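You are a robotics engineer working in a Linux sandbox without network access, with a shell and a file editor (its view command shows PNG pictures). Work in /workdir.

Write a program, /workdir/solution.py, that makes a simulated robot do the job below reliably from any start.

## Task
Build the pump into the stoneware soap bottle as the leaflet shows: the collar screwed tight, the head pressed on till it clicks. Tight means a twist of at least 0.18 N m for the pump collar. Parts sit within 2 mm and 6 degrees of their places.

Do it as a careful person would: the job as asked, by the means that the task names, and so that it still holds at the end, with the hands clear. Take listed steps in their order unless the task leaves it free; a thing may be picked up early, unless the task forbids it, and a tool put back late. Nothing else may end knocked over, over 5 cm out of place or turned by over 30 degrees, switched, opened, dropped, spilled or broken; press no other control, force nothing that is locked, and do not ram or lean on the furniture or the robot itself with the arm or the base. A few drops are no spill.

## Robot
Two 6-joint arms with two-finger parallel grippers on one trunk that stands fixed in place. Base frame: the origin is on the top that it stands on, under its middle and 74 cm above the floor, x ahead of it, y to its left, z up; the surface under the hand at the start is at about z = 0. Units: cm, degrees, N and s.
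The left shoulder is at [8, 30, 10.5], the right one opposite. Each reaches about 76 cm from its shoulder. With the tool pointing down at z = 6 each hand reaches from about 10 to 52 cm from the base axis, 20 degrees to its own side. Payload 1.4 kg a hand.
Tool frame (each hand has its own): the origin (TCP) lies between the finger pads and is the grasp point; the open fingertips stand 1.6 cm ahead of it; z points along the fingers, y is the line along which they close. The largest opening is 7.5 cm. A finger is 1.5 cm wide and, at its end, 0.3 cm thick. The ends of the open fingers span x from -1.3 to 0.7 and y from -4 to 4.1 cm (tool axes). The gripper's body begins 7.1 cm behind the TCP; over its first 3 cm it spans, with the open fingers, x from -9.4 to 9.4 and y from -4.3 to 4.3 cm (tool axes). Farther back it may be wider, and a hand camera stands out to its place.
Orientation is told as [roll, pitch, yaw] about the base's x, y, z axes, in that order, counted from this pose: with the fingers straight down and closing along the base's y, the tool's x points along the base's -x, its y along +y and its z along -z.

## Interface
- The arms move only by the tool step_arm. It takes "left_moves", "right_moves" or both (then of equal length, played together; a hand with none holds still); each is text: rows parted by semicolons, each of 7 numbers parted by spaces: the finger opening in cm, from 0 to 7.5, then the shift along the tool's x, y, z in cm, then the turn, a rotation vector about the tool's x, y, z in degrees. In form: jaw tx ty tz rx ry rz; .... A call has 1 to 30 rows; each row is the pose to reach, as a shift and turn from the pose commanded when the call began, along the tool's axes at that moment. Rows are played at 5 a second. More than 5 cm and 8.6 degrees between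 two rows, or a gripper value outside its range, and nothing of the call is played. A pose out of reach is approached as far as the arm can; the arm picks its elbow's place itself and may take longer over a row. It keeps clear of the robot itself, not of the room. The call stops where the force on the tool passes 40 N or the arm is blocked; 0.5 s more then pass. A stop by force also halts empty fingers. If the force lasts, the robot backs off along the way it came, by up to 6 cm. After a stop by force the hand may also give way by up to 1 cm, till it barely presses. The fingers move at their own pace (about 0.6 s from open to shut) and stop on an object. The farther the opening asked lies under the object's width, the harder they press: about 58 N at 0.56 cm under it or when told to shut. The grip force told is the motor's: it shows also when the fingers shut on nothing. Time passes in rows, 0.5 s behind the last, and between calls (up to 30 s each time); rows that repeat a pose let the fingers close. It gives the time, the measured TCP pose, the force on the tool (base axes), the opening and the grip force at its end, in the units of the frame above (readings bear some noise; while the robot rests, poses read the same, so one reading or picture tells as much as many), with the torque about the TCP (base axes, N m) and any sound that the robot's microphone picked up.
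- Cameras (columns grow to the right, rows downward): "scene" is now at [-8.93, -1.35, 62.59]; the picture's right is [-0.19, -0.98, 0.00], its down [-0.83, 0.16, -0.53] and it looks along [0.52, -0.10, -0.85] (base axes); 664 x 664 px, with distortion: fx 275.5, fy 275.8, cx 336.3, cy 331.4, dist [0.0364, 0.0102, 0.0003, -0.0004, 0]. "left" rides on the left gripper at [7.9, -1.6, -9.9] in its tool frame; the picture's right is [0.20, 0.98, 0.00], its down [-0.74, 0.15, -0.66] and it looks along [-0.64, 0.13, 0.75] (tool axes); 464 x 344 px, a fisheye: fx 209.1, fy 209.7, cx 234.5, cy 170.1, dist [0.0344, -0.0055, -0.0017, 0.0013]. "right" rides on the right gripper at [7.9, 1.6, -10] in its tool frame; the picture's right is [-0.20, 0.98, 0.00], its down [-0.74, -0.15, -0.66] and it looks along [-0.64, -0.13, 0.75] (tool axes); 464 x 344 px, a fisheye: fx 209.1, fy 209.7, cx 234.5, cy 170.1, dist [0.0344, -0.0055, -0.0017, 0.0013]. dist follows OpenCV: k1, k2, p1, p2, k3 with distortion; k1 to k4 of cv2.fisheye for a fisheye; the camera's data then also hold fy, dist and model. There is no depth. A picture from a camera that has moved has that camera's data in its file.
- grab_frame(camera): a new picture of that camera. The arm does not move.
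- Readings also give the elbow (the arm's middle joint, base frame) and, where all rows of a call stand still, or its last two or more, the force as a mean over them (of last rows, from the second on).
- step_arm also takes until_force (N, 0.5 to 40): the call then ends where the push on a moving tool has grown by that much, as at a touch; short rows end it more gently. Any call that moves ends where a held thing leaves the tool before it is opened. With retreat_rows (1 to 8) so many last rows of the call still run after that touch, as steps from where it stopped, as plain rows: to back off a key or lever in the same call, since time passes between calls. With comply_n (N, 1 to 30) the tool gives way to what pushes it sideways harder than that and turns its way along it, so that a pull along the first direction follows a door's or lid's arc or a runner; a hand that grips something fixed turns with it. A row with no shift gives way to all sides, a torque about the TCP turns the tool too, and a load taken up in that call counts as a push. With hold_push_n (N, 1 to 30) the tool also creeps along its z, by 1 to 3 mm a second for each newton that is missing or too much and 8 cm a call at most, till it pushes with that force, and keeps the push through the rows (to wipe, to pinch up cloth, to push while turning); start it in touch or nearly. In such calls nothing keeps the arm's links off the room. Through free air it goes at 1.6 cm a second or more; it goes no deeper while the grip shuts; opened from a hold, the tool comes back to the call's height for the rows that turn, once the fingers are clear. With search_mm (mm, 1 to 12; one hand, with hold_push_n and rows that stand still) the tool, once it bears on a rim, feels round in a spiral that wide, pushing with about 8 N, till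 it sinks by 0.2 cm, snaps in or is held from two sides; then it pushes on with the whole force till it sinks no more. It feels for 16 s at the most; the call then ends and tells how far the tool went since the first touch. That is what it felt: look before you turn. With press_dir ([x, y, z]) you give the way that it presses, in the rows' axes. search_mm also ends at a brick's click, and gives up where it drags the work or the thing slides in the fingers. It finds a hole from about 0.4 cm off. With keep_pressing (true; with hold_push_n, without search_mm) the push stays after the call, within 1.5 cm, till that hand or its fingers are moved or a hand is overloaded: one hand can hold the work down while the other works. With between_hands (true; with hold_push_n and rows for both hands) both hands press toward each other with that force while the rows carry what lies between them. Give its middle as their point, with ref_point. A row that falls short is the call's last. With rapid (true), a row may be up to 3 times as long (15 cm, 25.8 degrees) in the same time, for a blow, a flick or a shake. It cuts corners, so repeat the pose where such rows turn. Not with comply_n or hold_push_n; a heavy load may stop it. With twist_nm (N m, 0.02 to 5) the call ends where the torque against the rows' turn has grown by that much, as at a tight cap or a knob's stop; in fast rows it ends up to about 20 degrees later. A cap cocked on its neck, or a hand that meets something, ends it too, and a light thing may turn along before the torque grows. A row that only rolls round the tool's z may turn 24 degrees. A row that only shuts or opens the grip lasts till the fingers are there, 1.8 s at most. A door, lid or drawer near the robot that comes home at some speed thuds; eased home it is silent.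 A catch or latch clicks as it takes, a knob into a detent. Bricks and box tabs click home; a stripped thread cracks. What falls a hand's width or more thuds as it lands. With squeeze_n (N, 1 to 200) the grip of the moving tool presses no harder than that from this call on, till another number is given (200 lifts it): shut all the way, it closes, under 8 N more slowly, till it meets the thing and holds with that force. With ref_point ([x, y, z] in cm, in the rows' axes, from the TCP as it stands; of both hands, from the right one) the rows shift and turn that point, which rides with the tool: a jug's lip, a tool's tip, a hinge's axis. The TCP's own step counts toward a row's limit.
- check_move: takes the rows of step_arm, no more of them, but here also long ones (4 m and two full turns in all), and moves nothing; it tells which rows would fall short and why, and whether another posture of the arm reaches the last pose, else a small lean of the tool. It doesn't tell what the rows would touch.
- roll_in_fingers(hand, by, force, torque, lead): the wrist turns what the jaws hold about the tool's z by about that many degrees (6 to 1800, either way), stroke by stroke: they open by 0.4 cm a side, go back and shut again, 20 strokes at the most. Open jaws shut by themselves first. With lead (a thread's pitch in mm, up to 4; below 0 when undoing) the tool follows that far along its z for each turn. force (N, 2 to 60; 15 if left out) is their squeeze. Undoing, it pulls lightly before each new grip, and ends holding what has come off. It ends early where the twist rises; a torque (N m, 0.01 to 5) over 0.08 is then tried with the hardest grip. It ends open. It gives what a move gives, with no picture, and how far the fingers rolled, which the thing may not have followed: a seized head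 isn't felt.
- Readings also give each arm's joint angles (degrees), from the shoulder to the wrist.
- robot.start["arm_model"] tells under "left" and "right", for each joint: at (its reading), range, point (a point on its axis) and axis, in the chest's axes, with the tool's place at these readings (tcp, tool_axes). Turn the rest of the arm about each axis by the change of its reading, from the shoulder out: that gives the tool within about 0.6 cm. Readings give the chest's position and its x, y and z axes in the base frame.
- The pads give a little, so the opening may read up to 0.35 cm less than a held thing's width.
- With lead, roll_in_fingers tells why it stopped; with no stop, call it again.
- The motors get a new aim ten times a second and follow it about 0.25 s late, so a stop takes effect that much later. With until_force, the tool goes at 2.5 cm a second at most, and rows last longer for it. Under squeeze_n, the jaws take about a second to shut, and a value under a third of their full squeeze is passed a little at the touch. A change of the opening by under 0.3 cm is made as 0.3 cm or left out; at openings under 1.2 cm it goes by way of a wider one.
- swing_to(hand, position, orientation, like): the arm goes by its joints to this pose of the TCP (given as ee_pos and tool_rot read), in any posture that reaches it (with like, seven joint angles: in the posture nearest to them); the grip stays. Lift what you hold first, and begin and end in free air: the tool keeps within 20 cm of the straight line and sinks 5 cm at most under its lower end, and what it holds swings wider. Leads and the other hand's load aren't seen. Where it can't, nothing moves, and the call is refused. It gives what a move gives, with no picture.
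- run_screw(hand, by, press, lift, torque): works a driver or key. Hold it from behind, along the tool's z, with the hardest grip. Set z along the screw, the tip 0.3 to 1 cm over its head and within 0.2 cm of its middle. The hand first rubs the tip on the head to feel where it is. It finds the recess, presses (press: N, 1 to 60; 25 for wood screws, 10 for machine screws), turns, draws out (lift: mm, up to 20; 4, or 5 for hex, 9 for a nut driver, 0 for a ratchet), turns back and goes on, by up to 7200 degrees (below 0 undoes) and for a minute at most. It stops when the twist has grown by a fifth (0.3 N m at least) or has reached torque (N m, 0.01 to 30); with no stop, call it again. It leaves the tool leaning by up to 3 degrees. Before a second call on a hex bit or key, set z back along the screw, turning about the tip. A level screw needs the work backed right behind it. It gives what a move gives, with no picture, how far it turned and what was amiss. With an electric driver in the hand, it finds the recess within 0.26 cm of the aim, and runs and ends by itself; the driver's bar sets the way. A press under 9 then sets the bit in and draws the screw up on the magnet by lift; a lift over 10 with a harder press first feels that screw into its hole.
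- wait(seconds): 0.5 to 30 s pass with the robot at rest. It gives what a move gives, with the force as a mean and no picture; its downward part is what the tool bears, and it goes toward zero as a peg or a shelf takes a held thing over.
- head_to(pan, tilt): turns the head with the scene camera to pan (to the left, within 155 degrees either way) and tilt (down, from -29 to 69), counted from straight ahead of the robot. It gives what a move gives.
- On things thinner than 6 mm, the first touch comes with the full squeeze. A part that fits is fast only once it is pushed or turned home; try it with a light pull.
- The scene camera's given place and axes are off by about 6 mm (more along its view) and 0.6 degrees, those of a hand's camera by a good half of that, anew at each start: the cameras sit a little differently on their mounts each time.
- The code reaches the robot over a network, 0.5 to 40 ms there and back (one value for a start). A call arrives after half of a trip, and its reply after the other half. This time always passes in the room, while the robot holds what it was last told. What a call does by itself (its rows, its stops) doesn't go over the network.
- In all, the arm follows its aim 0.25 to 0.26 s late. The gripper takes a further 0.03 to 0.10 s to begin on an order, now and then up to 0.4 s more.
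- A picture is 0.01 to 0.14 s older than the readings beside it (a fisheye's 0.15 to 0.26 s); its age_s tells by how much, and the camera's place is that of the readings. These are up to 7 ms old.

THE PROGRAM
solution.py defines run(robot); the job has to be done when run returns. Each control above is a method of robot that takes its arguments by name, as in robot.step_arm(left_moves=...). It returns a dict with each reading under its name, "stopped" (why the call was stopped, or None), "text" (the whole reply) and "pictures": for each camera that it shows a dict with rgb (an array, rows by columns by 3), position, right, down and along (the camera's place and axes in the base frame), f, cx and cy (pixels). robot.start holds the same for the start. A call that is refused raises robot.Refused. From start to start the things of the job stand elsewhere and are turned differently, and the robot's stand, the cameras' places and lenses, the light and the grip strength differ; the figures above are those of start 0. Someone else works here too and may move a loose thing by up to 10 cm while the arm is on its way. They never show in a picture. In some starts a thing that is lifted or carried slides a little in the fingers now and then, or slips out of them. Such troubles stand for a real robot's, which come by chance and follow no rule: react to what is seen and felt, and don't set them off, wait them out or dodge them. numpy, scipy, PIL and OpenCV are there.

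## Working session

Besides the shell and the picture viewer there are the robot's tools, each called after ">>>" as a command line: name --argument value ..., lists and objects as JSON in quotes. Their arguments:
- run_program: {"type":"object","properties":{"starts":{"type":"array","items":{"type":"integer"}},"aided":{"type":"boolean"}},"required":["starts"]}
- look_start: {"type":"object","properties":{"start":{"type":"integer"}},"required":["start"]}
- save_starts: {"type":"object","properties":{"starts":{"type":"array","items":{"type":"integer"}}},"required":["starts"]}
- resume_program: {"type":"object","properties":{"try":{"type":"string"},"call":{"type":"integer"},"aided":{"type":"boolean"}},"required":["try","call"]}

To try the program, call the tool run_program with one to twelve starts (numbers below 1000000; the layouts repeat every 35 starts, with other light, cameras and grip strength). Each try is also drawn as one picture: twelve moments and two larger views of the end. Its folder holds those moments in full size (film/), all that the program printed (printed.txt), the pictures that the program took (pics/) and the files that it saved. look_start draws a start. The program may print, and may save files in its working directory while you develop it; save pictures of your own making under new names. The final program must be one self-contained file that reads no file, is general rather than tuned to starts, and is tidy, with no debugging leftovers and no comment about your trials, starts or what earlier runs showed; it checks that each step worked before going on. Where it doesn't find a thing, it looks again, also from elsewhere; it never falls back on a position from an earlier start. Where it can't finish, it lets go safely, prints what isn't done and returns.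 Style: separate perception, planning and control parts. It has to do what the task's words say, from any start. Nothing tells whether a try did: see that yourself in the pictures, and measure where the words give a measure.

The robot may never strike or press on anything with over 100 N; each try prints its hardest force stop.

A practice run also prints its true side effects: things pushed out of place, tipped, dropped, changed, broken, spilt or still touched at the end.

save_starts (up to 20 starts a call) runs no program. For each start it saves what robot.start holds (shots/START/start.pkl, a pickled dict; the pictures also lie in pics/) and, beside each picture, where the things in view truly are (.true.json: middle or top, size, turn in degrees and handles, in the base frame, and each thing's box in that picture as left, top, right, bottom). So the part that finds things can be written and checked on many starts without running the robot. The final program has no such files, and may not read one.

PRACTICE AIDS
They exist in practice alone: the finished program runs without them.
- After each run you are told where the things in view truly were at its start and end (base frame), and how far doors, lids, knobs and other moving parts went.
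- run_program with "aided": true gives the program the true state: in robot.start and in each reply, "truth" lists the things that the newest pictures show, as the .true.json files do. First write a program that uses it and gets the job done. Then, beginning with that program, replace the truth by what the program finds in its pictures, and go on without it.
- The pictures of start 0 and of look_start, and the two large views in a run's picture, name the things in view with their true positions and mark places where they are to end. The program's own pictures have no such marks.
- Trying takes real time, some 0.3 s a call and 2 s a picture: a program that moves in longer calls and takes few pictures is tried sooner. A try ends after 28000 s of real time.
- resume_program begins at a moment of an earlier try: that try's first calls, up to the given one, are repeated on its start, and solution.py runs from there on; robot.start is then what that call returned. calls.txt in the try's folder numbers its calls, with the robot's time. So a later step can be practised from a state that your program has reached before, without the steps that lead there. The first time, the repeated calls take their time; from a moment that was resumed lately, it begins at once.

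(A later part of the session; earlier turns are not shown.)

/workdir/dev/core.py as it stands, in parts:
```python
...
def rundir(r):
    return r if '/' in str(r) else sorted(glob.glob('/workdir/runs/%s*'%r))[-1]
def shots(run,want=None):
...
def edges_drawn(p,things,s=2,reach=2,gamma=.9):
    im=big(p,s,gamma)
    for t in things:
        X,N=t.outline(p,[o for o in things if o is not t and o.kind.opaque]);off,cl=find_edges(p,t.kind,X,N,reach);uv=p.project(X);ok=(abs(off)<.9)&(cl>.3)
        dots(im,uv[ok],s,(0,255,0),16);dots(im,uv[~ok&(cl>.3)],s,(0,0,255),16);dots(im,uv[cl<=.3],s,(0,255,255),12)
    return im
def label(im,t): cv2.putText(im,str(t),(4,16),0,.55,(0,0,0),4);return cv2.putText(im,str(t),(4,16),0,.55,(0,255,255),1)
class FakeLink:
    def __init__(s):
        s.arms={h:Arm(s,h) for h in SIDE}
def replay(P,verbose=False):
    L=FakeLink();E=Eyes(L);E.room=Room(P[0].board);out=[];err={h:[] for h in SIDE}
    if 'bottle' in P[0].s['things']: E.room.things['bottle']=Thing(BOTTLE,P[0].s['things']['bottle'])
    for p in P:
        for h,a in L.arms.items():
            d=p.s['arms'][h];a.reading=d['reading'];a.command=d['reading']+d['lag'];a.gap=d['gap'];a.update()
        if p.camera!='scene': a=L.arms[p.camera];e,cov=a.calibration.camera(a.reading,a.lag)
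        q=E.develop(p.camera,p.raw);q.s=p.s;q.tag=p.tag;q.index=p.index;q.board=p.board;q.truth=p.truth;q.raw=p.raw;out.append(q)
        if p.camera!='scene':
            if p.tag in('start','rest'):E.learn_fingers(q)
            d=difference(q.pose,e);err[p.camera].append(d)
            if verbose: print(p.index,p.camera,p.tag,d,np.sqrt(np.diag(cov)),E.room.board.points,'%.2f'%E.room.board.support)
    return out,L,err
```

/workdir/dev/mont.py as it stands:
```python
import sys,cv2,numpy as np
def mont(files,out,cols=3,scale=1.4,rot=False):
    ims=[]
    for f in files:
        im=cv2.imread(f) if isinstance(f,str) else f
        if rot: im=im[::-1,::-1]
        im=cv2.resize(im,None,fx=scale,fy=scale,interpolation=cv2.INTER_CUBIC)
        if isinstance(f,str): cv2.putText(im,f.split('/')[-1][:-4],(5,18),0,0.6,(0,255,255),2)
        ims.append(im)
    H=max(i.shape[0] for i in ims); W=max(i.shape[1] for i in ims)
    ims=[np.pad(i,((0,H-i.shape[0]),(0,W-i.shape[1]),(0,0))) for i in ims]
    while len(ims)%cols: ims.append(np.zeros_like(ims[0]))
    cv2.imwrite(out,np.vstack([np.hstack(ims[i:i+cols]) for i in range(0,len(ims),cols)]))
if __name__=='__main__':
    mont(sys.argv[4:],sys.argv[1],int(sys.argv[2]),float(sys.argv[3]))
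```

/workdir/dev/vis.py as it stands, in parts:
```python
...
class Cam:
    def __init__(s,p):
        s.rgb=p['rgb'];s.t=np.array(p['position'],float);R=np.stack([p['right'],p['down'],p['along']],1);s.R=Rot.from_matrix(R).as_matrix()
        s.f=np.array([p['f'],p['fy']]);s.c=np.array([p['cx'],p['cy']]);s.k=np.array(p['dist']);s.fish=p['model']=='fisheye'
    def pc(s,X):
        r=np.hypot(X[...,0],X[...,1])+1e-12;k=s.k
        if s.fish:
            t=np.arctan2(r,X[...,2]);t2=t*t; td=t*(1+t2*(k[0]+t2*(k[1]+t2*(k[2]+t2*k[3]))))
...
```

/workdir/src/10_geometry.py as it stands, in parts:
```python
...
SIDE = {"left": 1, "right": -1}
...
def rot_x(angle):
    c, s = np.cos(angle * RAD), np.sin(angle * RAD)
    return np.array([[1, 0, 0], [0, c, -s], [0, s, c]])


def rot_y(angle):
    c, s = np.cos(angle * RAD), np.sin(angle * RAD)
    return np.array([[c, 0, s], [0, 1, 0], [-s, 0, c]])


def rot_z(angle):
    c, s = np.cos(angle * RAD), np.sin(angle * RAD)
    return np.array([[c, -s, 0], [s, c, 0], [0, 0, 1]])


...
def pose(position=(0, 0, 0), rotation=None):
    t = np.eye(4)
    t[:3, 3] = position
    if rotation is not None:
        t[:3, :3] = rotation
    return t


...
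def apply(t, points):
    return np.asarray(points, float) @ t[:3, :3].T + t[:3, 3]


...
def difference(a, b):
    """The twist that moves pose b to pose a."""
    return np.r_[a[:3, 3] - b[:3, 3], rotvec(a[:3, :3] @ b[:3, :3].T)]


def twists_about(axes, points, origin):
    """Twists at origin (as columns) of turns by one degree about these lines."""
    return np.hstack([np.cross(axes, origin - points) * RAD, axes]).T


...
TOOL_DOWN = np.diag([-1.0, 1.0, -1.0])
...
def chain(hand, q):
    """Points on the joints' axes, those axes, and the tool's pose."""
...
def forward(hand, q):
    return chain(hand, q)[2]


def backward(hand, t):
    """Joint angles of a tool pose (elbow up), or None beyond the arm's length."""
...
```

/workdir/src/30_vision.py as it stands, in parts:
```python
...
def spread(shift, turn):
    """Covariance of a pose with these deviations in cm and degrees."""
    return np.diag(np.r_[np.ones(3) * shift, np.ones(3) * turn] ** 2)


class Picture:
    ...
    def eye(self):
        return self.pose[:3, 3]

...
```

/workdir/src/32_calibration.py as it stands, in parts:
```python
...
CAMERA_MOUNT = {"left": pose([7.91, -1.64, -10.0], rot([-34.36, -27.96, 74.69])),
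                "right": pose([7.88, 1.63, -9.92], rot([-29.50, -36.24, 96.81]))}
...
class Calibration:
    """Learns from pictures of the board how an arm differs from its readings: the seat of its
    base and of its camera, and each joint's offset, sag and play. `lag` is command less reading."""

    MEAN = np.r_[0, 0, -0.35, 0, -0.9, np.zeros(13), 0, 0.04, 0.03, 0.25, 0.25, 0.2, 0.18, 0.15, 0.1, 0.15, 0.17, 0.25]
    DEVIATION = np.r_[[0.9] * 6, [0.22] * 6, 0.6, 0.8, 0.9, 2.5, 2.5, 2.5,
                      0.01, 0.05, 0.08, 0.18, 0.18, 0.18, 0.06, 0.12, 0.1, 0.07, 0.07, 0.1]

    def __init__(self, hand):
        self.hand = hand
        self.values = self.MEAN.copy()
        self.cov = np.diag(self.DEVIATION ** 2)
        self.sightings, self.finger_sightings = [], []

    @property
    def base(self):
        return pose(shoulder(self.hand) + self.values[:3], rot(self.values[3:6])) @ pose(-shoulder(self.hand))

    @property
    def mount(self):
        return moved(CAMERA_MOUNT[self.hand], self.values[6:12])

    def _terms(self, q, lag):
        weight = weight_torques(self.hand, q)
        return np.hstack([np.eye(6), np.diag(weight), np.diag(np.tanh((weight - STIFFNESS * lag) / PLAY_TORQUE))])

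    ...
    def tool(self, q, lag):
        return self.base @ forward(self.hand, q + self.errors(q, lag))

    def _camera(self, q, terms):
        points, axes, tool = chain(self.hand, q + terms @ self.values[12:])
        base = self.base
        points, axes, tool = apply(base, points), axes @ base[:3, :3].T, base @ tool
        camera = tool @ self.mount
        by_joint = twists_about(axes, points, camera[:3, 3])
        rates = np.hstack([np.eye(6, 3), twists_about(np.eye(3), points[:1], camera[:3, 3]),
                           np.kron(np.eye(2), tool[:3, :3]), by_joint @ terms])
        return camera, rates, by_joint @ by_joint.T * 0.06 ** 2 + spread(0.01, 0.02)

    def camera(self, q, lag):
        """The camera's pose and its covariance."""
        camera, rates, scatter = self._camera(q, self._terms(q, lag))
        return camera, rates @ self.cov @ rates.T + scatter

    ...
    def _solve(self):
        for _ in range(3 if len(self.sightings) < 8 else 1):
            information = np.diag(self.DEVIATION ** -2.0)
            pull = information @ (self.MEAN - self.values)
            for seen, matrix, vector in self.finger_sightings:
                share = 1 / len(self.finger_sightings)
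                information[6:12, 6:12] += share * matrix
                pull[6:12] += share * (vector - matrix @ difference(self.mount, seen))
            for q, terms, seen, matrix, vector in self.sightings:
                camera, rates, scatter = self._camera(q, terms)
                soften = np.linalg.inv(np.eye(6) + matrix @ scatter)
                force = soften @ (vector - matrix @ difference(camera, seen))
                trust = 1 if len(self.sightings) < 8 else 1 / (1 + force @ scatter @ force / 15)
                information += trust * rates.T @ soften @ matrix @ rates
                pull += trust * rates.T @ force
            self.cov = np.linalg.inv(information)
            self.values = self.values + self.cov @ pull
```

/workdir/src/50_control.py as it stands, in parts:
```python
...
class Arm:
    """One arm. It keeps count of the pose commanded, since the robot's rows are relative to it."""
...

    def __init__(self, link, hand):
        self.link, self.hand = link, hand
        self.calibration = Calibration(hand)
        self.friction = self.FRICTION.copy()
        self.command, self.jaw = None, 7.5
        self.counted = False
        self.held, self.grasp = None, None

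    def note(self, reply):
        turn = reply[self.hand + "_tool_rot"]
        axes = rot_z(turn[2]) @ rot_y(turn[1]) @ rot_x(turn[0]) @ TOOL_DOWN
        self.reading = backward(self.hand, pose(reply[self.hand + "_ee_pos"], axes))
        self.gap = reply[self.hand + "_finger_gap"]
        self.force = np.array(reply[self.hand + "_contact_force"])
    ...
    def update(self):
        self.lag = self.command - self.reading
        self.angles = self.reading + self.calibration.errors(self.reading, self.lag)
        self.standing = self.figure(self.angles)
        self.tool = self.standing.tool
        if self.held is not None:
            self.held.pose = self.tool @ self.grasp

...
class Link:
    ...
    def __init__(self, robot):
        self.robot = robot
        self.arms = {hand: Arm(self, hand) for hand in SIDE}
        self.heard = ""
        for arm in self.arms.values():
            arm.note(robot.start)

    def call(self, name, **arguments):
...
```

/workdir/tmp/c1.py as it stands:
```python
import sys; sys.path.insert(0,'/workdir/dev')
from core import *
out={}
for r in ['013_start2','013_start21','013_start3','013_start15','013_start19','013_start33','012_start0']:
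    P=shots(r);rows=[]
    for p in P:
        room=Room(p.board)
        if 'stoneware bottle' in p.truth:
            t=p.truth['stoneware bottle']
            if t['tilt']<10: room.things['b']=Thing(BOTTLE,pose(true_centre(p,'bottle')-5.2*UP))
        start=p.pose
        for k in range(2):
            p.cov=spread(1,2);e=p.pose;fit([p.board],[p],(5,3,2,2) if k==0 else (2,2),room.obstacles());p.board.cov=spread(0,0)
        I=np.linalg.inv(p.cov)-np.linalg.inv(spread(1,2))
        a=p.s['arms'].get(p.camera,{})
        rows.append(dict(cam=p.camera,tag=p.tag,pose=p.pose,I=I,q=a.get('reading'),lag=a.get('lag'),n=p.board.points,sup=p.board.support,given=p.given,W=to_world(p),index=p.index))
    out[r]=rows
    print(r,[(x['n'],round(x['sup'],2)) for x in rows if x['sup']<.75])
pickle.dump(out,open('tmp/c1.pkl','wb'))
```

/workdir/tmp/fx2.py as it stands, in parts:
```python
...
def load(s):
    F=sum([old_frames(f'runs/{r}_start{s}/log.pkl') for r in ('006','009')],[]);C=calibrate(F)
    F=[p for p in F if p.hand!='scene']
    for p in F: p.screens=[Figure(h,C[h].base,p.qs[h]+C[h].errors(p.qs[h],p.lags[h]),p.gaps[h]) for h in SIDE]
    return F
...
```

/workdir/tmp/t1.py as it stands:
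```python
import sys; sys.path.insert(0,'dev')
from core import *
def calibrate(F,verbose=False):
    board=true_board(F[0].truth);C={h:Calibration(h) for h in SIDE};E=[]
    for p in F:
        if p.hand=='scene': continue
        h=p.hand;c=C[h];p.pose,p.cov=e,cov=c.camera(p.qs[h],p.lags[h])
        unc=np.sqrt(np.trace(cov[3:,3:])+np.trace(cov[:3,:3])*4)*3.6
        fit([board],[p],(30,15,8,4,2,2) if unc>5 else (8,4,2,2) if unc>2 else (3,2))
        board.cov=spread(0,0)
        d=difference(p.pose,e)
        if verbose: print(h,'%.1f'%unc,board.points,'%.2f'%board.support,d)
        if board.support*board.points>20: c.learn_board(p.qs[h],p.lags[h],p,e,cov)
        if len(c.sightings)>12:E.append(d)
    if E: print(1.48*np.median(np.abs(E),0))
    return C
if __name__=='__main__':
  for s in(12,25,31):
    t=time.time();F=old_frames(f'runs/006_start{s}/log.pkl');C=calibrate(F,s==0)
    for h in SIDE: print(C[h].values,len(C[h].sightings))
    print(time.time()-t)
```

```bash
cd /workdir; python3 - <<'E'
s=open('dev/core.py').read()
s=s.replace("sorted(glob.glob('/workdir/runs/%s*'%r))[-1]","sorted(glob.glob('/workdir/runs/%s'%r) or glob.glob('/workdir/runs/%s*'%r))[-1]")
open('dev/core.py','w').write(s)
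E
python3 tmp/c1.py >/dev/null; cat > tmp/c2.py <<'E'
import sys; sys.path.insert(0,'/workdir/dev')
from core import *
from scipy.optimize import least_squares
D=pickle.load(open('tmp/c1.pkl','rb'))
def model(h,v,x):
    c=Calibration(h);c.values=v[:30]
    return x['W']@c.tool(x['q'],x['lag'])@c.mount
def solve(h,X,dev):
    mean=Calibration.MEAN.copy();mean[:6]=0
    L=[]
    for x in X:
        c=Calibration(h);_,_,sc=c._camera(x['q'],c._terms(x['q'],x['lag']))
        w,V=np.linalg.eigh(x['I']);I=(V*np.maximum(w,1e-3))@V.T
        L.append(np.linalg.cholesky(np.linalg.inv(np.linalg.inv(I)+sc)).T)
    def res(u):
        v=mean+u*dev
        return np.concatenate([l@difference(model(h,v,x),x['pose']) for l,x in zip(L,X)]+[u])
    r=least_squares(res,np.zeros(30),loss='soft_l1',f_scale=2.5)
    return mean+r.x*dev,2*r.cost,res(r.x)[:-30].reshape(-1,6)
for r,rows in D.items():
  for h in SIDE:
    X=[x for x in rows if x['cam']==h and x['n']*x['sup']>30 and x['tag']!='start']
    for name,b,m in(('basefix mountwide',[.15,.15,.3,.3,.3,.3],[1.5]*3+[4]*3),('basefree',[2]*3+[1]*3,[.22]*6),('both',[2]*3+[1]*3,[1.5]*3+[4]*3)):
        dev=Calibration.DEVIATION.copy();dev[:6]=b;dev[6:12]=m;dev[15:18]=4
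        v,c,e=solve(h,X,dev)
        print(r,h,'%-18s'%name,len(X)*6,'%5.0f'%c,v[:6],v[6:12],v[12:18])
E
python3 tmp/c2.py
```

```text
013_start2 left basefix mountwide  72    96 [-1.57  0.42 -0.13  0.02 -0.17 -0.08] [ 0.24  0.19 -0.06 -0.04 -0.34 -0.18] [-0.31 -0.65 -0.41 -3.96  0.58  0.16]
013_start2 left basefree           72    49 [-1.67  0.5  -0.24  0.02 -0.27 -0.34] [ 0.22  0.2  -0.04 -0.05 -0.27 -0.05] [-0.12 -0.37 -0.86 -3.69  0.6  -0.06]
013_start2 left both               72    45 [-1.67  0.5  -0.22  0.02 -0.24 -0.33] [ 0.23  0.17 -0.04 -0.06 -0.32 -0.2 ] [-0.12 -0.35 -0.83 -3.71  0.59  0.11]
013_start2 right basefix mountwide  78   111 [-1.77 -0.39  0.01 -0.49 -0.46 -0.04] [-0.32  0.67  0.01  0.11 -0.12  2.26] [-0.16 -0.41  0.05 -4.73  0.91  3.47]
013_start2 right basefree           78    54 [-1.89 -0.43  0.02 -0.57 -0.63 -0.16] [-0.23  0.19  0.09  0.1  -0.13 -0.03] [-0.06 -0.05 -0.12 -4.75  0.96  5.77]
013_start2 right both               78    51 [-1.89 -0.43  0.01 -0.57 -0.64 -0.16] [-0.32  0.67  0.1   0.11 -0.14  2.27] [-0.06 -0.04 -0.16 -4.72  0.96  3.47]
013_start21 left basefix mountwide  72   103 [ 0.9   0.16  0.09 -0.1  -0.67  0.19] [ 0.25 -0.02  0.07 -0.15 -0.51  0.46] [ 0.87  1.55 -0.68  2.75 -1.78  0.48]
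013_start21 left basefree           72    80 [ 0.98  0.19  0.05 -0.14 -0.75  0.73] [ 0.2  -0.1   0.04 -0.11 -0.39  0.02] [ 0.26  1.43 -0.56  2.69 -1.83  0.86]
013_start21 left both               72    75 [ 0.96  0.18  0.1  -0.15 -0.76  0.75] [ 0.25 -0.03  0.06 -0.16 -0.49  0.44] [ 0.26  1.56 -0.51  2.64 -1.82  0.45]
013_start21 right basefix mountwide  90    61 [ 0.07 -0.29  0.05  0.07 -0.89  0.09] [ 0.21 -0.1  -0.07  0.12  0.    0.16] [ 0.39  1.25 -0.66  0.4  -1.1  -0.04]
013_start21 right basefree           90    52 [ 0.08 -0.32  0.05  0.1  -1.01  0.39] [ 0.21 -0.12 -0.05  0.12  0.02  0.03] [ 0.14  1.32 -0.7   0.39 -1.09  0.13]
013_start21 right both               90    50 [ 0.08 -0.32  0.05  0.1  -1.    0.39] [ 0.21 -0.09 -0.06  0.13  0.01  0.17] [ 0.14  1.33 -0.69  0.37 -1.09 -0.01]
013_start3 left basefix mountwide  108   156 [-0.48  0.39 -0.23  0.2  -0.92  0.06] [ 0.16 -0.55  0.17 -0.6  -0.25  0.02] [ 0.23  0.48 -0.57 -1.16 -1.17 -0.77]
013_start3 left basefree           108   144 [-0.58  0.48 -0.32  0.15 -1.04  0.23] [ 0.15 -0.51  0.14 -0.53 -0.2   0.07] [ 0.08  0.86 -0.88 -1.05 -1.19 -0.79]
013_start3 left both               108   132 [-0.56  0.48 -0.29  0.16 -1.02  0.22] [ 0.16 -0.54  0.18 -0.58 -0.23  0.03] [ 0.08  0.82 -0.88 -1.05 -1.19 -0.76]
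013_start3 right basefix mountwide  72    94 [-1.13  0.16 -0.1  -0.24 -0.23 -0.07] [-0.59 -0.24  0.44 -0.26 -0.39 -1.17] [-0.27 -0.07 -1.01 -1.95  0.2  -1.42]
013_start3 right basefree           72    77 [-1.16  0.18 -0.17 -0.26 -0.28 -0.26] [-0.63 -0.    0.4  -0.24 -0.35 -0.02] [-0.09 -0.03 -1.05 -1.89  0.19 -2.58]
013_start3 right both               72    63 [-1.19  0.18 -0.2  -0.28 -0.36 -0.32] [-0.59 -0.25  0.52 -0.25 -0.45 -1.21] [-0.11  0.09 -1.44 -1.55  0.23 -1.49]
013_start15 left basefix mountwide  90   198 [-2.89  0.28  0.19  0.31 -0.06 -0.07] [-0.22  0.61  0.31 -0.37 -0.03 -0.03] [-0.28 -0.34 -0.48 -6.49 -0.22  0.84]
013_start15 left basefree           90   120 [-2.96  0.32  0.22  0.35 -0.09 -0.27] [-0.21  0.6   0.35 -0.36 -0.04 -0.08] [-0.1  -0.05 -0.74 -6.44 -0.24  0.87]
013_start15 left both               90   108 [-2.97  0.32  0.26  0.36 -0.09 -0.27] [-0.21  0.61  0.38 -0.37 -0.05 -0.04] [-0.1  -0.   -0.75 -6.44 -0.26  0.84]
013_start15 right basefix mountwide  90   128 [-0.   -0.8   0.14 -0.1  -0.73 -0.08] [-0.3   0.08 -0.14  0.06 -0.64  1.4 ] [-0.31  1.23 -0.09 -0.15  1.85  1.59]
013_start15 right basefree           90   113 [-0.04 -0.88  0.15  0.02 -0.99 -0.23] [-0.26 -0.19 -0.11  0.04 -0.59  0.04] [-0.08  1.67 -0.33 -0.11  1.84  3.02]
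013_start15 right both               90   104 [-0.03 -0.88  0.13 -0.01 -0.96 -0.23] [-0.29  0.09 -0.11  0.05 -0.64  1.42] [-0.08  1.63 -0.31 -0.09  1.86  1.63]
013_start19 left basefix mountwide  102   186 [ 2.18  0.05 -0.27 -0.05 -0.9  -0.1 ] [ 0.63 -0.1   0.01 -0.21 -0.02 -1.05] [-0.43  0.65 -0.24  4.84  1.02 -1.07]
013_start19 left basefree           102   126 [ 2.21  0.08 -0.34 -0.05 -0.98 -0.43] [ 0.64  0.13 -0.   -0.21  0.   -0.05] [-0.15  0.58 -0.24  4.93  0.99 -2.12]
013_start19 left both               102   117 [ 2.21  0.08 -0.34 -0.04 -0.97 -0.43] [ 0.62 -0.1  -0.   -0.21 -0.01 -1.07] [-0.15  0.59 -0.25  4.93  0.99 -1.1 ]
013_start19 right basefix mountwide  66    64 [ 0.71  0.29  0.19 -0.08 -0.65 -0.04] [ 0.55  0.41 -0.9   0.17 -0.25 -0.5 ] [-0.16  0.74  0.24  1.82 -1.39  0.02]
013_start19 right basefree           66    63 [ 0.76  0.31  0.19 -0.1  -0.73 -0.12] [ 0.5   0.49 -0.86  0.14 -0.18 -0.07] [-0.04  0.46  0.44  1.79 -1.36 -0.38]
013_start19 right both               66    41 [ 0.77  0.36  0.26 -0.1  -0.69 -0.15] [ 0.58  0.42 -0.92  0.18 -0.27 -0.5 ] [-0.05  0.53  0.56  1.61 -1.36  0.01]
013_start33 left basefix mountwide  90    45 [ 0.16  0.39 -0.34  0.2  -0.55 -0.  ] [-0.27  0.59  0.24  0.19 -0.29  0.55] [-0.01 -0.   -0.79  0.44 -1.61  1.4 ]
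013_start33 left basefree           90    42 [ 0.18  0.43 -0.4   0.18 -0.63 -0.04] [-0.29  0.44  0.22  0.16 -0.25 -0.06] [-0.01  0.04 -0.81  0.49 -1.64  1.97]
013_start33 left both               90    33 [ 0.17  0.43 -0.4   0.2  -0.62 -0.04] [-0.28  0.58  0.25  0.19 -0.28  0.54] [-0.02  0.06 -0.91  0.57 -1.64  1.37]
013_start33 right basefix mountwide  66    78 [-1.22  0.04 -0.01 -0.11 -0.96 -0.11] [ 0.6   0.37 -1.15  0.03 -0.16 -0.62] [-0.47  0.69 -0.09 -2.73  0.98 -0.18]
013_start33 right basefree           66    64 [-1.31  0.02 -0.08 -0.11 -1.17 -0.49] [ 0.57  0.47 -1.08  0.03 -0.15 -0.07] [-0.17  1.   -0.46 -2.42  1.04 -0.79]
013_start33 right both               66    38 [-1.31  0.06 -0.13 -0.17 -1.19 -0.51] [ 0.62  0.36 -1.17  0.06 -0.18 -0.65] [-0.18  0.97 -0.32 -2.53  1.06 -0.23]
012_start0 left basefix mountwide  84   200 [-1.27  0.39 -0.78  0.19 -1.05  0.07] [ 0.31  0.14 -0.45 -0.    0.4   0.15] [ 0.3   0.13 -0.51 -1.81 -0.96  0.43]
012_start0 left basefree           84   154 [-1.35  0.47 -0.82  0.2  -1.21  0.25] [ 0.34  0.08 -0.37 -0.02  0.34 -0.02] [ 0.09  0.56 -0.94 -1.53 -0.99  0.56]
012_start0 left both               84   146 [-1.33  0.47 -0.88  0.22 -1.21  0.24] [ 0.33  0.12 -0.45 -0.02  0.38  0.14] [ 0.09  0.51 -0.84 -1.58 -1.01  0.39]
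012_start0 right basefix mountwide  84    81 [ 0.72 -0.03 -0.46 -0.08 -0.73  0.1 ] [-0.23 -0.17  0.16  0.12 -0.01 -0.54] [ 0.4   0.29 -0.68  2.3  -0.59 -0.75]
012_start0 right basefree           84    59 [ 0.79 -0.05 -0.54 -0.1  -0.82  0.43] [-0.25 -0.06  0.11  0.09  0.02  0.  ] [ 0.15  0.16 -0.54  2.3  -0.57 -1.22]
012_start0 right both               84    57 [ 0.78 -0.05 -0.54 -0.09 -0.82  0.43] [-0.24 -0.17  0.12  0.1   0.02 -0.51] [ 0.15  0.16 -0.57  2.31 -0.57 -0.71]
```

```bash
cd /workdir; python3 - <<'E'
s=open('tmp/c2.py').read()
i=s.index("for r,rows in D.items():")
open('tmp/c2lib.py','w').write(s[:i])
E
cat > tmp/c3.py <<'E'
exec(open('/workdir/tmp/c2lib.py').read())
V=[]
for r,rows in D.items():
  for h in SIDE:
    X=[x for x in rows if x['cam']==h and x['n']*x['sup']>30 and x['tag']!='start']
    dev=Calibration.DEVIATION.copy();dev[:6]=[2]*3+[1]*3;dev[6:12]=[.5]*3+[.35]*3;dev[15:18]=4;dev[12:15]=1
    v,c,e=solve(h,X,dev);V.append(v)
    x=[x for x in rows if x['cam']==h][0]
    C=Calibration(h);C.values=v
    d=difference(C.tool(x['q'],0*x['lag']),forward(h,x['q']))
    pts,ax,t=chain(h,x['q']);J=twists_about(ax,pts,t[:3,3])[:3]
    print(r,h,'%4.0f/%d'%(c,6*len(X)),'tcp err',d,'b+Jdq',v[:3]+J@v[12:18],'b+J456',v[:3]+J[:,3:]@v[15:18],'mount cam axes',CAMERA_MOUNT[h][:3,:3].T@v[6:9])
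    print('      worst',np.sort((e**2).sum(1))[::-1][:5])
V=np.array(V);print(V.mean(0));print(V.std(0))
E
python3 tmp/c3.py
```

```text
013_start2 left   46/72 tcp err [ 0.13  0.37 -0.12  0.57 -4.61 -0.36] b+Jdq [ 0.2   0.51 -0.02] b+J456 [-0.13  0.65 -0.54] mount cam axes [ 0.25 -0.11 -0.15]
      worst [11.29 10.34  7.83  3.21  2.56]
013_start2 right   52/78 tcp err [ 0.18  0.19 -0.07  0.57 -5.12 -5.89] b+Jdq [ 0.13  0.24 -0.3 ] b+J456 [ 0.07  0.31 -0.38] mount cam axes [0.24 0.08 0.2 ]
      worst [9.3  8.41 7.73 6.46 3.67]
013_start21 left   76/72 tcp err [ 0.1   0.32 -0.04 -1.99  3.06  0.18] b+Jdq [ 0.1   0.03 -0.38] b+J456 [-0.17 -0.26  0.3 ] mount cam axes [-0.07 -0.22 -0.12]
      worst [21.91 11.19 11.16  7.98  4.97]
013_start21 right   49/90 tcp err [ 0.2  -0.32  0.16 -1.02 -0.06  0.4 ] b+Jdq [ 0.24 -0.47 -0.42] b+J456 [-0.09 -0.63  0.08] mount cam axes [-0.17 -0.1  -0.16]
      worst [5.49 5.33 4.93 3.85 3.6 ]
013_start3 left  136/108 tcp err [ 0.14  0.27 -0.11 -1.04 -1.78  1.05] b+Jdq [ 0.25  0.17 -0.54] b+J456 [-0.14  0.09 -0.38] mount cam axes [-0.49 -0.31 -0.04]
      worst [32.97 21.69 17.5  11.07 10.72]
013_start3 right   66/72 tcp err [ 0.01 -0.19 -0.11 -0.08 -2.56  2.24] b+Jdq [ 0.02 -0.06  0.13] b+J456 [-0.51  0.05 -0.34] mount cam axes [0.12 0.15 0.77]
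      worst [43.57  6.03  4.71  4.03  3.6 ]
013_start15 left  111/90 tcp err [-0.07  0.04  0.2   0.09 -7.11 -1.25] b+Jdq [0.03 0.17 0.06] b+J456 [-0.27  0.29 -0.23] mount cam axes [ 0.55 -0.    0.5 ]
      worst [24.2  11.93 10.91 10.3   8.51]
013_start15 right  106/90 tcp err [ 0.17 -0.31 -0.08  1.81  0.22 -3.35] b+Jdq [ 0.19 -0.21 -0.69] b+J456 [-0.01 -0.12  0.14] mount cam axes [-0.14  0.29  0.1 ]
      worst [25.92 19.72 18.75 10.55  8.3 ]
013_start19 left  119/102 tcp err [ 0.13 -0.1   0.11  1.15  5.01  1.49] b+Jdq [ 0.26  0.05 -0.18] b+J456 [0.15 0.22 0.06] mount cam axes [ 0.27 -0.46 -0.4 ]
      worst [22.44 19.3  14.65 14.13 10.  ]
013_start19 right   46/66 tcp err [-0.21 -0.21  0.07 -1.49  2.43  0.28] b+Jdq [-0.11 -0.15 -0.13] b+J456 [ 0.08 -0.09  0.37] mount cam axes [ 0.39  0.11 -1.1 ]
      worst [13.52  5.11  4.7   4.08  2.99]
013_start33 left   35/90 tcp err [ 0.27  0.07 -0.01 -1.44 -0.45 -1.98] b+Jdq [ 0.29  0.09 -0.06] b+J456 [-0.07  0.11 -0.36] mount cam axes [0.39 0.13 0.43]
      worst [10.93  7.94  2.99  1.74  1.59]
013_start33 right   44/66 tcp err [-0.13 -0.12 -0.13  0.89 -2.94  0.17] b+Jdq [-0.08  0.1  -0.75] b+J456 [-0.27  0.3  -0.31] mount cam axes [ 0.36  0.24 -1.31]
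      worst [6.07 5.31 4.32 4.03 4.  ]
012_start0 left  148/84 tcp err [-0.19  0.41 -0.2  -0.77 -3.28 -0.23] b+Jdq [-0.31  0.31 -0.96] b+J456 [-0.69  0.22 -0.98] mount cam axes [ 0.15  0.04 -0.53]
      worst [57.62 24.63 17.86 15.05 14.9 ]
012_start0 right   58/84 tcp err [ 0.06  0.02  0.06 -0.68  1.24  1.81] b+Jdq [ 0.04 -0.14 -0.24] b+J456 [-0.18 -0.31 -0.36] mount cam axes [-0.01  0.12  0.26]
      worst [13.43  8.21  7.71  6.87  5.51]
[-0.43  0.1  -0.16 -0.02 -0.76 -0.02  0.08  0.12 -0.08 -0.06 -0.18 -0.01 -0.02  0.59 -0.6  -0.65 -0.23  0.36 -0.    0.01  0.02  0.32  0.24  0.2   0.14  0.16  0.09  0.15  0.21  0.29]
[1.33 0.39 0.31 0.22 0.33 0.24 0.38 0.31 0.44 0.21 0.23 0.03 0.24 0.64 0.44 2.97 1.13 2.07 0.   0.03 0.04 0.13 0.06 0.01 0.05 0.01 0.   0.05 0.03 0.07]
```

```bash
cd /workdir; python3 - <<'E'
s=open('src/32_calibration.py').read()
old=s[s.index("    MEAN = np.r_"):s.index("    @property\n    def base")]
new='''    MEAN = np.r_[0, 0, -0.2, 0, -0.8, np.zeros(8), 0.4, -0.4, 0, 0, 0,
                 0, 0.02, 0.02, 0.3, 0.24, 0.2, 0.15, 0.15, 0.1, 0.15, 0.2, 0.27]
    DEVIATION = np.r_[3, 2, 1.5, 0.4, 0.5, 0.7, 0.45, 0.35, 0.5, [0.3] * 3, 0.5, 0.8, 0.7, 3.5, 2.0, 3.0,
                      0.01, 0.05, 0.08, 0.18, 0.15, 0.1, 0.06, 0.1, 0.08, 0.07, 0.07, 0.1]
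    START_DOUBT = np.array([0.9, 0.6, 0.2])  # how far the TCP may be from its first reading

    def __init__(self, hand, start):
        self.hand, self.start = hand, start
        self.values = self.MEAN.copy()
        self.sightings, self.finger_sightings = [], []
        self._solve()

'''
s=s.replace(old,new)
old=s[s.index("    def _camera(self"):s.index("    def camera(self")]
new='''    def _riding(self, q, terms, seat):
        """The pose of something seated on the tool, its rates by the values, and its scatter."""
        points, axes, tool = chain(self.hand, q + terms @ self.values[12:])
        base = self.base
        points, axes, tool = apply(base, points), axes @ base[:3, :3].T, base @ tool
        place = tool @ seat
        by_joint = twists_about(axes, points, place[:3, 3])
        rates = np.hstack([np.eye(6, 3), twists_about(np.eye(3), points[:1], place[:3, 3]),
                           np.kron(np.eye(2), tool[:3, :3]), by_joint @ terms])
        return place, rates, by_joint @ by_joint.T * 0.07 ** 2 + spread(0.015, 0.03)

'''
s=s.replace(old,new)
s=s.replace("self._camera(q, self._terms(q, lag))","self._riding(q, self._terms(q, lag), self.mount)").replace("self._camera(q, terms)","self._riding(q, terms, self.mount)")
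s=s.replace('''            pull = information @ (self.MEAN - self.values)
''','''            pull = information @ (self.MEAN - self.values)
            tool, rates, _ = self._riding(self.start, self._terms(self.start, 0), np.eye(4))
            rates[:, 6:12] = 0
            weighted = rates[:3].T / self.START_DOUBT ** 2
            information += weighted @ rates[:3]
            pull += weighted @ (forward(self.hand, self.start) - tool)[:3, 3]
''')
open('src/32_calibration.py','w').write(s)
s=open('src/50_control.py').read()
s=s.replace('''    def __init__(self, link, hand):
        self.link, self.hand = link, hand
        self.calibration = Calibration(hand)
        self.friction = self.FRICTION.copy()
        self.command, self.jaw = None, 7.5
        self.counted = False
        self.held, self.grasp = None, None

    def note(self, reply):
        turn = reply[self.hand + "_tool_rot"]
        axes = rot_z(turn[2]) @ rot_y(turn[1]) @ rot_x(turn[0]) @ TOOL_DOWN
        self.reading = backward(self.hand, pose(reply[self.hand + "_ee_pos"], axes))
''','''    def __init__(self, link, hand, start):
        self.link, self.hand = link, hand
        self.calibration = Calibration(hand, self._joints_in(start))
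        self.friction = self.FRICTION.copy()
        self.command, self.jaw = None, 7.5
        self.held, self.grasp = None, None
        self.note(start)

    def _joints_in(self, reply):
        turn = reply[self.hand + "_tool_rot"]
        axes = rot_z(turn[2]) @ rot_y(turn[1]) @ rot_x(turn[0]) @ TOOL_DOWN
        return backward(self.hand, pose(reply[self.hand + "_ee_pos"], axes))

    def note(self, reply):
        self.reading = self._joints_in(reply)
''')
s=s.replace('''        self.arms = {hand: Arm(self, hand) for hand in SIDE}
        self.heard = ""
        for arm in self.arms.values():
            arm.note(robot.start)
''','''        self.arms = {hand: Arm(self, hand, robot.start) for hand in SIDE}
        self.heard = ""
''')
open('src/50_control.py','w').write(s)
s=open('dev/core.py').read()
s=s.replace('''    def __init__(s):
        s.arms={h:Arm(s,h) for h in SIDE}''','''    def __init__(s,p):
        d={}
        for h in SIDE:
            t=forward(h,p.s['arms'][h]['reading'])
            d.update({h+'_ee_pos':t[:3,3],h+'_tool_rot':_Rot.from_matrix(t[:3,:3]@TOOL_DOWN).as_euler('xyz',degrees=True),h+'_finger_gap':7.5,h+'_contact_force':[0]*3,h+'_moment':[0]*3})
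        s.arms={h:Arm(s,h,d) for h in SIDE}''').replace("L=FakeLink()","L=FakeLink(P[0])")
open('dev/core.py','w').write(s)
E
cat > tmp/w3.py <<'E'
import sys; sys.path.insert(0,'/workdir/dev')
from core import *
for r in ['013_start2','013_start21','013_start3','013_start15','013_start19','013_start33','012_start0']:
    P,L,err=replay(shots(r),r==sys.argv[1] if len(sys.argv)>1 else False)
    for h in SIDE:
        e=np.array(err[h]);print(r,h,'first',e[0],e[1],'later',1.48*np.median(abs(e[7:]),0),L.arms[h].calibration.values[:18],len(L.arms[h].calibration.finger_sightings))
E
python3 tmp/w3.py 013_start15
```

```text
013_start2 left first [-0.05  0.54 -0.7   1.03 -4.39 -0.28] [-0.11  0.37 -0.   -0.39 -0.32 -0.39] later [0.03 0.04 0.04 0.06 0.12 0.05] [-0.91  0.78 -0.27 -0.07 -0.29 -0.41  0.23  0.21 -0.1  -0.12 -0.34  0.13 -0.21 -0.22 -0.86 -3.67  0.69 -0.25] 3
013_start2 right first [ 0.74  0.88 -0.16  1.15 -3.41 -5.67] [-0.43  0.33  0.21 -0.74 -1.2  -0.59] later [0.04 0.03 0.05 0.11 0.08 0.03] [-1.24 -0.04 -0.14 -0.47 -0.82 -0.28 -0.23  0.28 -0.01  0.13 -0.16  0.29 -0.13  0.07 -0.14 -4.66  0.92  5.36] 3
013_start21 left first [ 0.31 -0.38  0.09 -0.74 -0.58  1.49] [ 1.28  0.44  0.03 -0.92  3.23 -1.25] later [0.11 0.08 0.12 0.06 0.19 0.12] [ 2.39 -0.14 -0.25 -0.06 -0.75  0.9   0.06 -0.03 -0.14 -0.07 -0.13  0.19  0.46  1.21 -0.62  2.92 -2.01  0.75] 3
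013_start21 right first [ 0.66 -0.03 -0.2  -2.08 -2.17  0.02] [ 0.76 -0.77  0.06  1.17  2.14  0.9 ] later [0.03 0.02 0.03 0.09 0.1  0.02] [ 1.93 -0.66 -0.1   0.14 -1.    0.56  0.17 -0.13 -0.33  0.09  0.05  0.04  0.28  0.87 -0.03  0.03 -1.11  0.13] 3
013_start3 left first [0. 0. 0. 0. 0. 0.] [ 0.01 -0.17 -0.12 -0.4  -2.34  2.02] later [0.03 0.04 0.04 0.13 0.15 0.08] [ 0.38  0.44 -0.25  0.15 -1.04  0.49  0.14 -0.57  0.21 -0.54 -0.18  0.06  0.24  1.04 -0.92 -1.13 -1.18 -0.81] 3
013_start3 right first [0. 0. 0. 0. 0. 0.] [ 0.27 -0.38 -0.06 -1.54 -4.11  2.53] later [0.14 0.04 0.05 0.13 0.17 0.08] [ 0.29  0.03  0.01 -0.19 -0.42  0.1  -0.61  0.02  0.31 -0.25 -0.34 -0.05  0.05  0.28 -0.5  -2.58  0.14 -2.5 ] 3
1 left start [ 0.35  1.1  -0.46  0.91 -4.04 -0.8 ] [1.09 0.86 0.72 2.   3.42 3.13] 56 0.93
2 right start [0. 0. 0. 0. 0. 0.] [1.09 0.86 0.71 2.   3.43 3.13] 22 0.76
3 left rest [-1.07  0.3   0.08  0.09 -2.64 -0.01] [0.9  0.34 0.46 0.56 2.04 0.51] 107 0.97
4 left rest [ 0.   -0.01  0.1   0.09  0.05 -0.05] [0.5  0.1  0.33 0.21 0.73 0.22] 107 0.96
5 right rest [ 0.16  0.62  0.16  2.66 -0.15 -2.17] [0.94 0.84 0.47 2.14 3.4  3.01] 97 0.83
6 right rest [-0.02 -0.05 -0.01  0.02  0.03  0.01] [0.77 0.27 0.33 0.41 0.69 0.48] 97 0.85
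8 left survey [ 0.26  0.26 -0.53 -0.35  1.22  0.2 ] [0.52 0.26 0.29 0.67 0.71 0.25] 122 0.94
9 left survey [-0.03  0.03  0.04 -0.08 -0.46  0.01] [0.18 0.09 0.13 0.31 0.47 0.18] 73 0.79
10 left survey [ 0.05 -0.01  0.06 -0.03  0.36 -0.02] [0.2  0.1  0.13 0.21 0.43 0.15] 63 0.59
11 left survey [ 0.06  0.04  0.18 -0.3   0.31 -0.31] [0.19 0.13 0.18 0.29 0.4  0.22] 154 0.96
12 left survey [ 0.11 -0.04 -0.07  0.11 -0.1   0.06] [0.11 0.1  0.1  0.23 0.32 0.17] 100 0.96
13 left survey [ 0.   -0.03 -0.02 -0.08  0.07 -0.06] [0.12 0.09 0.1  0.23 0.27 0.14] 119 0.93
14 left survey [-0.01 -0.07 -0.06  0.04 -0.01 -0.02] [0.13 0.1  0.1  0.17 0.25 0.13] 113 0.91
15 left survey [ 0.04 -0.09 -0.28 -0.01  0.21  0.2 ] [0.11 0.07 0.1  0.15 0.28 0.13] 96 0.95
16 left head [-0.05 -0.01 -0.02 -0.08 -0.11  0.12] [0.08 0.06 0.07 0.15 0.22 0.14] 136 0.94
17 left head [-0.04  0.09  0.01  0.24 -0.07  0.08] [0.06 0.07 0.08 0.21 0.2  0.16] 69 0.54
18 left spring [-0.06  0.   -0.    0.01  0.07 -0.07] [0.06 0.09 0.08 0.23 0.22 0.13] 49 0.52
19 left spring [-0.04  0.01  0.03 -0.06  0.01 -0.02] [0.07 0.06 0.08 0.14 0.21 0.13] 110 0.50
20 left piston [ 0.07 -0.04 -0.03 -0.03 -0.15 -0.02] [0.07 0.06 0.07 0.16 0.19 0.14] 73 0.74
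21 left piston [ 0.1   0.02 -0.02 -0.07 -0.38  0.15] [0.06 0.05 0.06 0.17 0.21 0.14] 108 0.87
22 right survey [ 0.6  -0.26 -0.06 -0.44  0.58 -0.28] [0.9  0.34 0.24 0.57 0.87 0.4 ] 106 0.76
23 right survey [ 0.12  0.14  0.02 -0.02  0.06  0.12] [0.21 0.17 0.2  0.38 0.48 0.18] 132 0.88
24 right survey [ 0.02  0.23 -0.25 -0.8   0.72  0.23] [0.2  0.13 0.13 0.42 0.43 0.22] 74 0.95
25 right survey [-0.    0.02  0.02 -0.03  0.37  0.1 ] [0.16 0.1  0.12 0.24 0.37 0.2 ] 37 0.93
26 right survey [ 0.02 -0.05 -0.01 -0.13 -0.04 -0.08] [0.16 0.13 0.18 0.2  0.34 0.17] 106 0.95
27 right survey [-0.09  0.02 -0.03  0.01 -0.24 -0.19] [0.11 0.1  0.13 0.25 0.27 0.18] 115 0.85
28 right survey [ 0.   -0.    0.   -0.04 -0.01 -0.01] [0.12 0.07 0.11 0.24 0.29 0.17] 76 0.54
29 right survey [-0.02 -0.1  -0.01 -0.01 -0.01 -0.02] [0.09 0.09 0.09 0.21 0.23 0.13] 73 0.83
30 right barrel [ 0.09 -0.04  0.09  0.03 -0.3  -0.1 ] [0.08 0.08 0.12 0.21 0.24 0.14] 36 0.79
31 right barrel [ 0.    0.    0.02 -0.02 -0.02 -0.  ] [0.06 0.07 0.08 0.19 0.23 0.15] 53 0.57
32 right barrel [-0.06  0.01 -0.05 -0.03  0.27  0.04] [0.09 0.07 0.08 0.16 0.23 0.17] 55 0.81
33 right barrel [ 0.03 -0.02  0.11  0.03 -0.13 -0.07] [0.06 0.08 0.08 0.18 0.2  0.15] 47 0.48
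34 right collar [ 0.02 -0.07 -0.02 -0.06  0.05 -0.03] [0.08 0.06 0.07 0.14 0.19 0.13] 44 0.77
35 right collar [-0.04 -0.02 -0.05  0.02  0.12  0.07] [0.06 0.06 0.1  0.11 0.21 0.15] 170 0.42
013_start15 left first [ 0.35  1.1  -0.46  0.91 -4.04 -0.8 ] [-1.07  0.3   0.08  0.09 -2.64 -0.01] later [0.07 0.05 0.04 0.1  0.13 0.1 ] [-2.58  0.78  0.04  0.24 -0.12 -0.14 -0.29  0.54  0.21 -0.37  0.06 -0.2  -0.07 -0.17 -0.66 -6.33 -0.16  0.91] 3
013_start15 right first [0. 0. 0. 0. 0. 0.] [ 0.16  0.62  0.16  2.66 -0.15 -2.17] later [0.04 0.03 0.04 0.04 0.13 0.08] [ 0.69 -0.31 -0.02 -0.28 -1.02 -0.06 -0.29 -0.24 -0.19 -0.02 -0.6  -0.04 -0.02  0.89  0.03 -0.07  2.02  3.12] 3
013_start19 left first [0.01 0.12 0.17 0.05 1.8  1.4 ] [ 1.49 -0.74  0.09  0.83  3.91  1.18] later [0.05 0.03 0.09 0.06 0.19 0.07] [ 3.19 -0.18 -0.67  0.05 -0.99 -0.13  0.65  0.12 -0.2  -0.22 -0.06 -0.01 -0.07  0.57 -0.55  5.27  1.03 -2.22] 3
013_start19 right first [0. 0. 0. 0. 0. 0.] [ 0.63  0.02  0.28 -1.4   2.38 -0.47] later [0.02 0.01 0.04 0.04 0.03 0.06] [ 2.17 -0.03 -0.2  -0.02 -0.88  0.23  0.35  0.46 -0.88  0.11  0.   -0.13  0.12  0.47 -0.17  2.46 -1.38 -0.23] 3
013_start33 left first [0. 0. 0. 0. 0. 0.] [ 0.03  0.23 -0.05 -0.09 -2.25 -1.32] later [0.02 0.02 0.02 0.07 0.06 0.03] [ 1.62  0.2  -0.47  0.19 -0.64  0.41 -0.37  0.42  0.13  0.12 -0.15 -0.15  0.21 -0.05 -0.52  0.43 -1.69  2.03] 3
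013_start33 right first [0. 0. 0. 0. 0. 0.] [ 0.05  0.05 -0.19 -0.25 -4.21  0.58] later [0.05 0.06 0.04 0.18 0.14 0.02] [ 0.85 -0.23 -0.11 -0.03 -1.05  0.05  0.41  0.38 -0.96 -0.04  0.02 -0.23  0.02  0.61 -0.77 -2.03  1.02 -0.6 ] 3
012_start0 left first [ 0.03  0.62 -0.36  0.21 -1.89  0.45] [-0.64  0.6  -0.13 -0.47 -1.1  -0.8 ] later [0.03 0.03 0.07 0.07 0.15 0.15] [-1.14  0.92 -0.88  0.11 -1.17  0.35  0.29  0.1  -0.28  0.1   0.25  0.1   0.18  0.66 -1.22 -1.5  -0.73  0.38] 3
012_start0 right first [0. 0. 0. 0. 0. 0.] [ 0.51  0.38  0.3  -0.89  1.66  1.11] later [0.05 0.05 0.1  0.23 0.14 0.06] [ 1.44  0.34 -0.64 -0.02 -0.71  0.52 -0.28 -0.22  0.12  0.08  0.1  -0.59  0.27  0.15 -1.07  2.63 -0.59 -0.78] 3
```

```bash
cd /workdir; cat > tmp/w4.py <<'E'
import sys; sys.path.insert(0,'/workdir/dev')
from core import *
P,L,err=replay(shots('013_start15'))
ims=[label(edges_drawn(P[i],[P[i].board],1.5),i) for i in (10,17,19,31,33,35)]
cv2.imwrite('tmp/o.png',np.vstack([np.hstack(ims[:3]),np.hstack(ims[3:])]))
E
python3 tmp/w4.py; cat dev/mont.py tmp/fx2.py
```

```text
import sys,cv2,numpy as np
def mont(files,out,cols=3,scale=1.4,rot=False):
    ims=[]
    for f in files:
        im=cv2.imread(f) if isinstance(f,str) else f
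        if rot: im=im[::-1,::-1]
        im=cv2.resize(im,None,fx=scale,fy=scale,interpolation=cv2.INTER_CUBIC)
        if isinstance(f,str): cv2.putText(im,f.split('/')[-1][:-4],(5,18),0,0.6,(0,255,255),2)
        ims.append(im)
    H=max(i.shape[0] for i in ims); W=max(i.shape[1] for i in ims)
    ims=[np.pad(i,((0,H-i.shape[0]),(0,W-i.shape[1]),(0,0))) for i in ims]
    while len(ims)%cols: ims.append(np.zeros_like(ims[0]))
    cv2.imwrite(out,np.vstack([np.hstack(ims[i:i+cols]) for i in range(0,len(ims),cols)]))
if __name__=='__main__':
    mont(sys.argv[4:],sys.argv[1],int(sys.argv[2]),float(sys.argv[3]))
import sys; sys.path.insert(0,'dev');sys.path.insert(0,'tmp')
from t1 import *
def load(s):
    F=sum([old_frames(f'runs/{r}_start{s}/log.pkl') for r in ('006','009')],[]);C=calibrate(F)
    F=[p for p in F if p.hand!='scene']
    for p in F: p.screens=[Figure(h,C[h].base,p.qs[h]+C[h].errors(p.qs[h],p.lags[h]),p.gaps[h]) for h in SIDE]
    return F
def side(p,c,half,px=480,g=.8):
    d=unit((c-p.eye)*[1,1,0]);r=np.cross(d,UP)
    im,to=rect(p,c,half,px,plane=(r,UP),gamma=g);o=im.copy()
    for k in np.arange(-8,16,.5):
        for a,b in[(c+r*k-UP*9,c+r*k+UP*9),(c*[1,1,0]+UP*k-r*9,c*[1,1,0]+UP*k+r*9)]:
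            uv=to(np.array([a,b])).round().astype(int);cv2.line(o,tuple(uv[0]),tuple(uv[1]),(0,0,255) if k%1==0 else (0,255,0),1)
        uv=to(np.array([c*[1,1,0]+UP*k-r*half*.98])).round().astype(int)[0]
        if k%1==0: cv2.putText(im,'%d'%k,tuple(uv),0,.5,(0,0,255),2)
    return cv2.addWeighted(o,.35,im,.65,0)
if __name__=='__main__':
    ims=[]
    F31,F25=load(31),load(25)
    for F,n,el,half in[(F31,'neck',0,2.6),(F25,'neck',0,2.6),(F31,'bottle',12,6),(F31,'neck gasket',12,2),(F31,'valve ball',12,2),(F31,'pump piston',12,2.3),(F31,'pump collar',12,2.3),(F25,'pump spring',12,1.6),(F25,'pump spring',22,1.6),(F31,'pump head',22,3),(F25,'pump head',22,3),(F25,'pump head',45,3)]:
        p=[p for p in F if p.tag and p.tag[:2]==(n,el)][0];ims.append(side(p,p.tag[2],half))
    mont(ims,'tmp/a.png',4,1)
```

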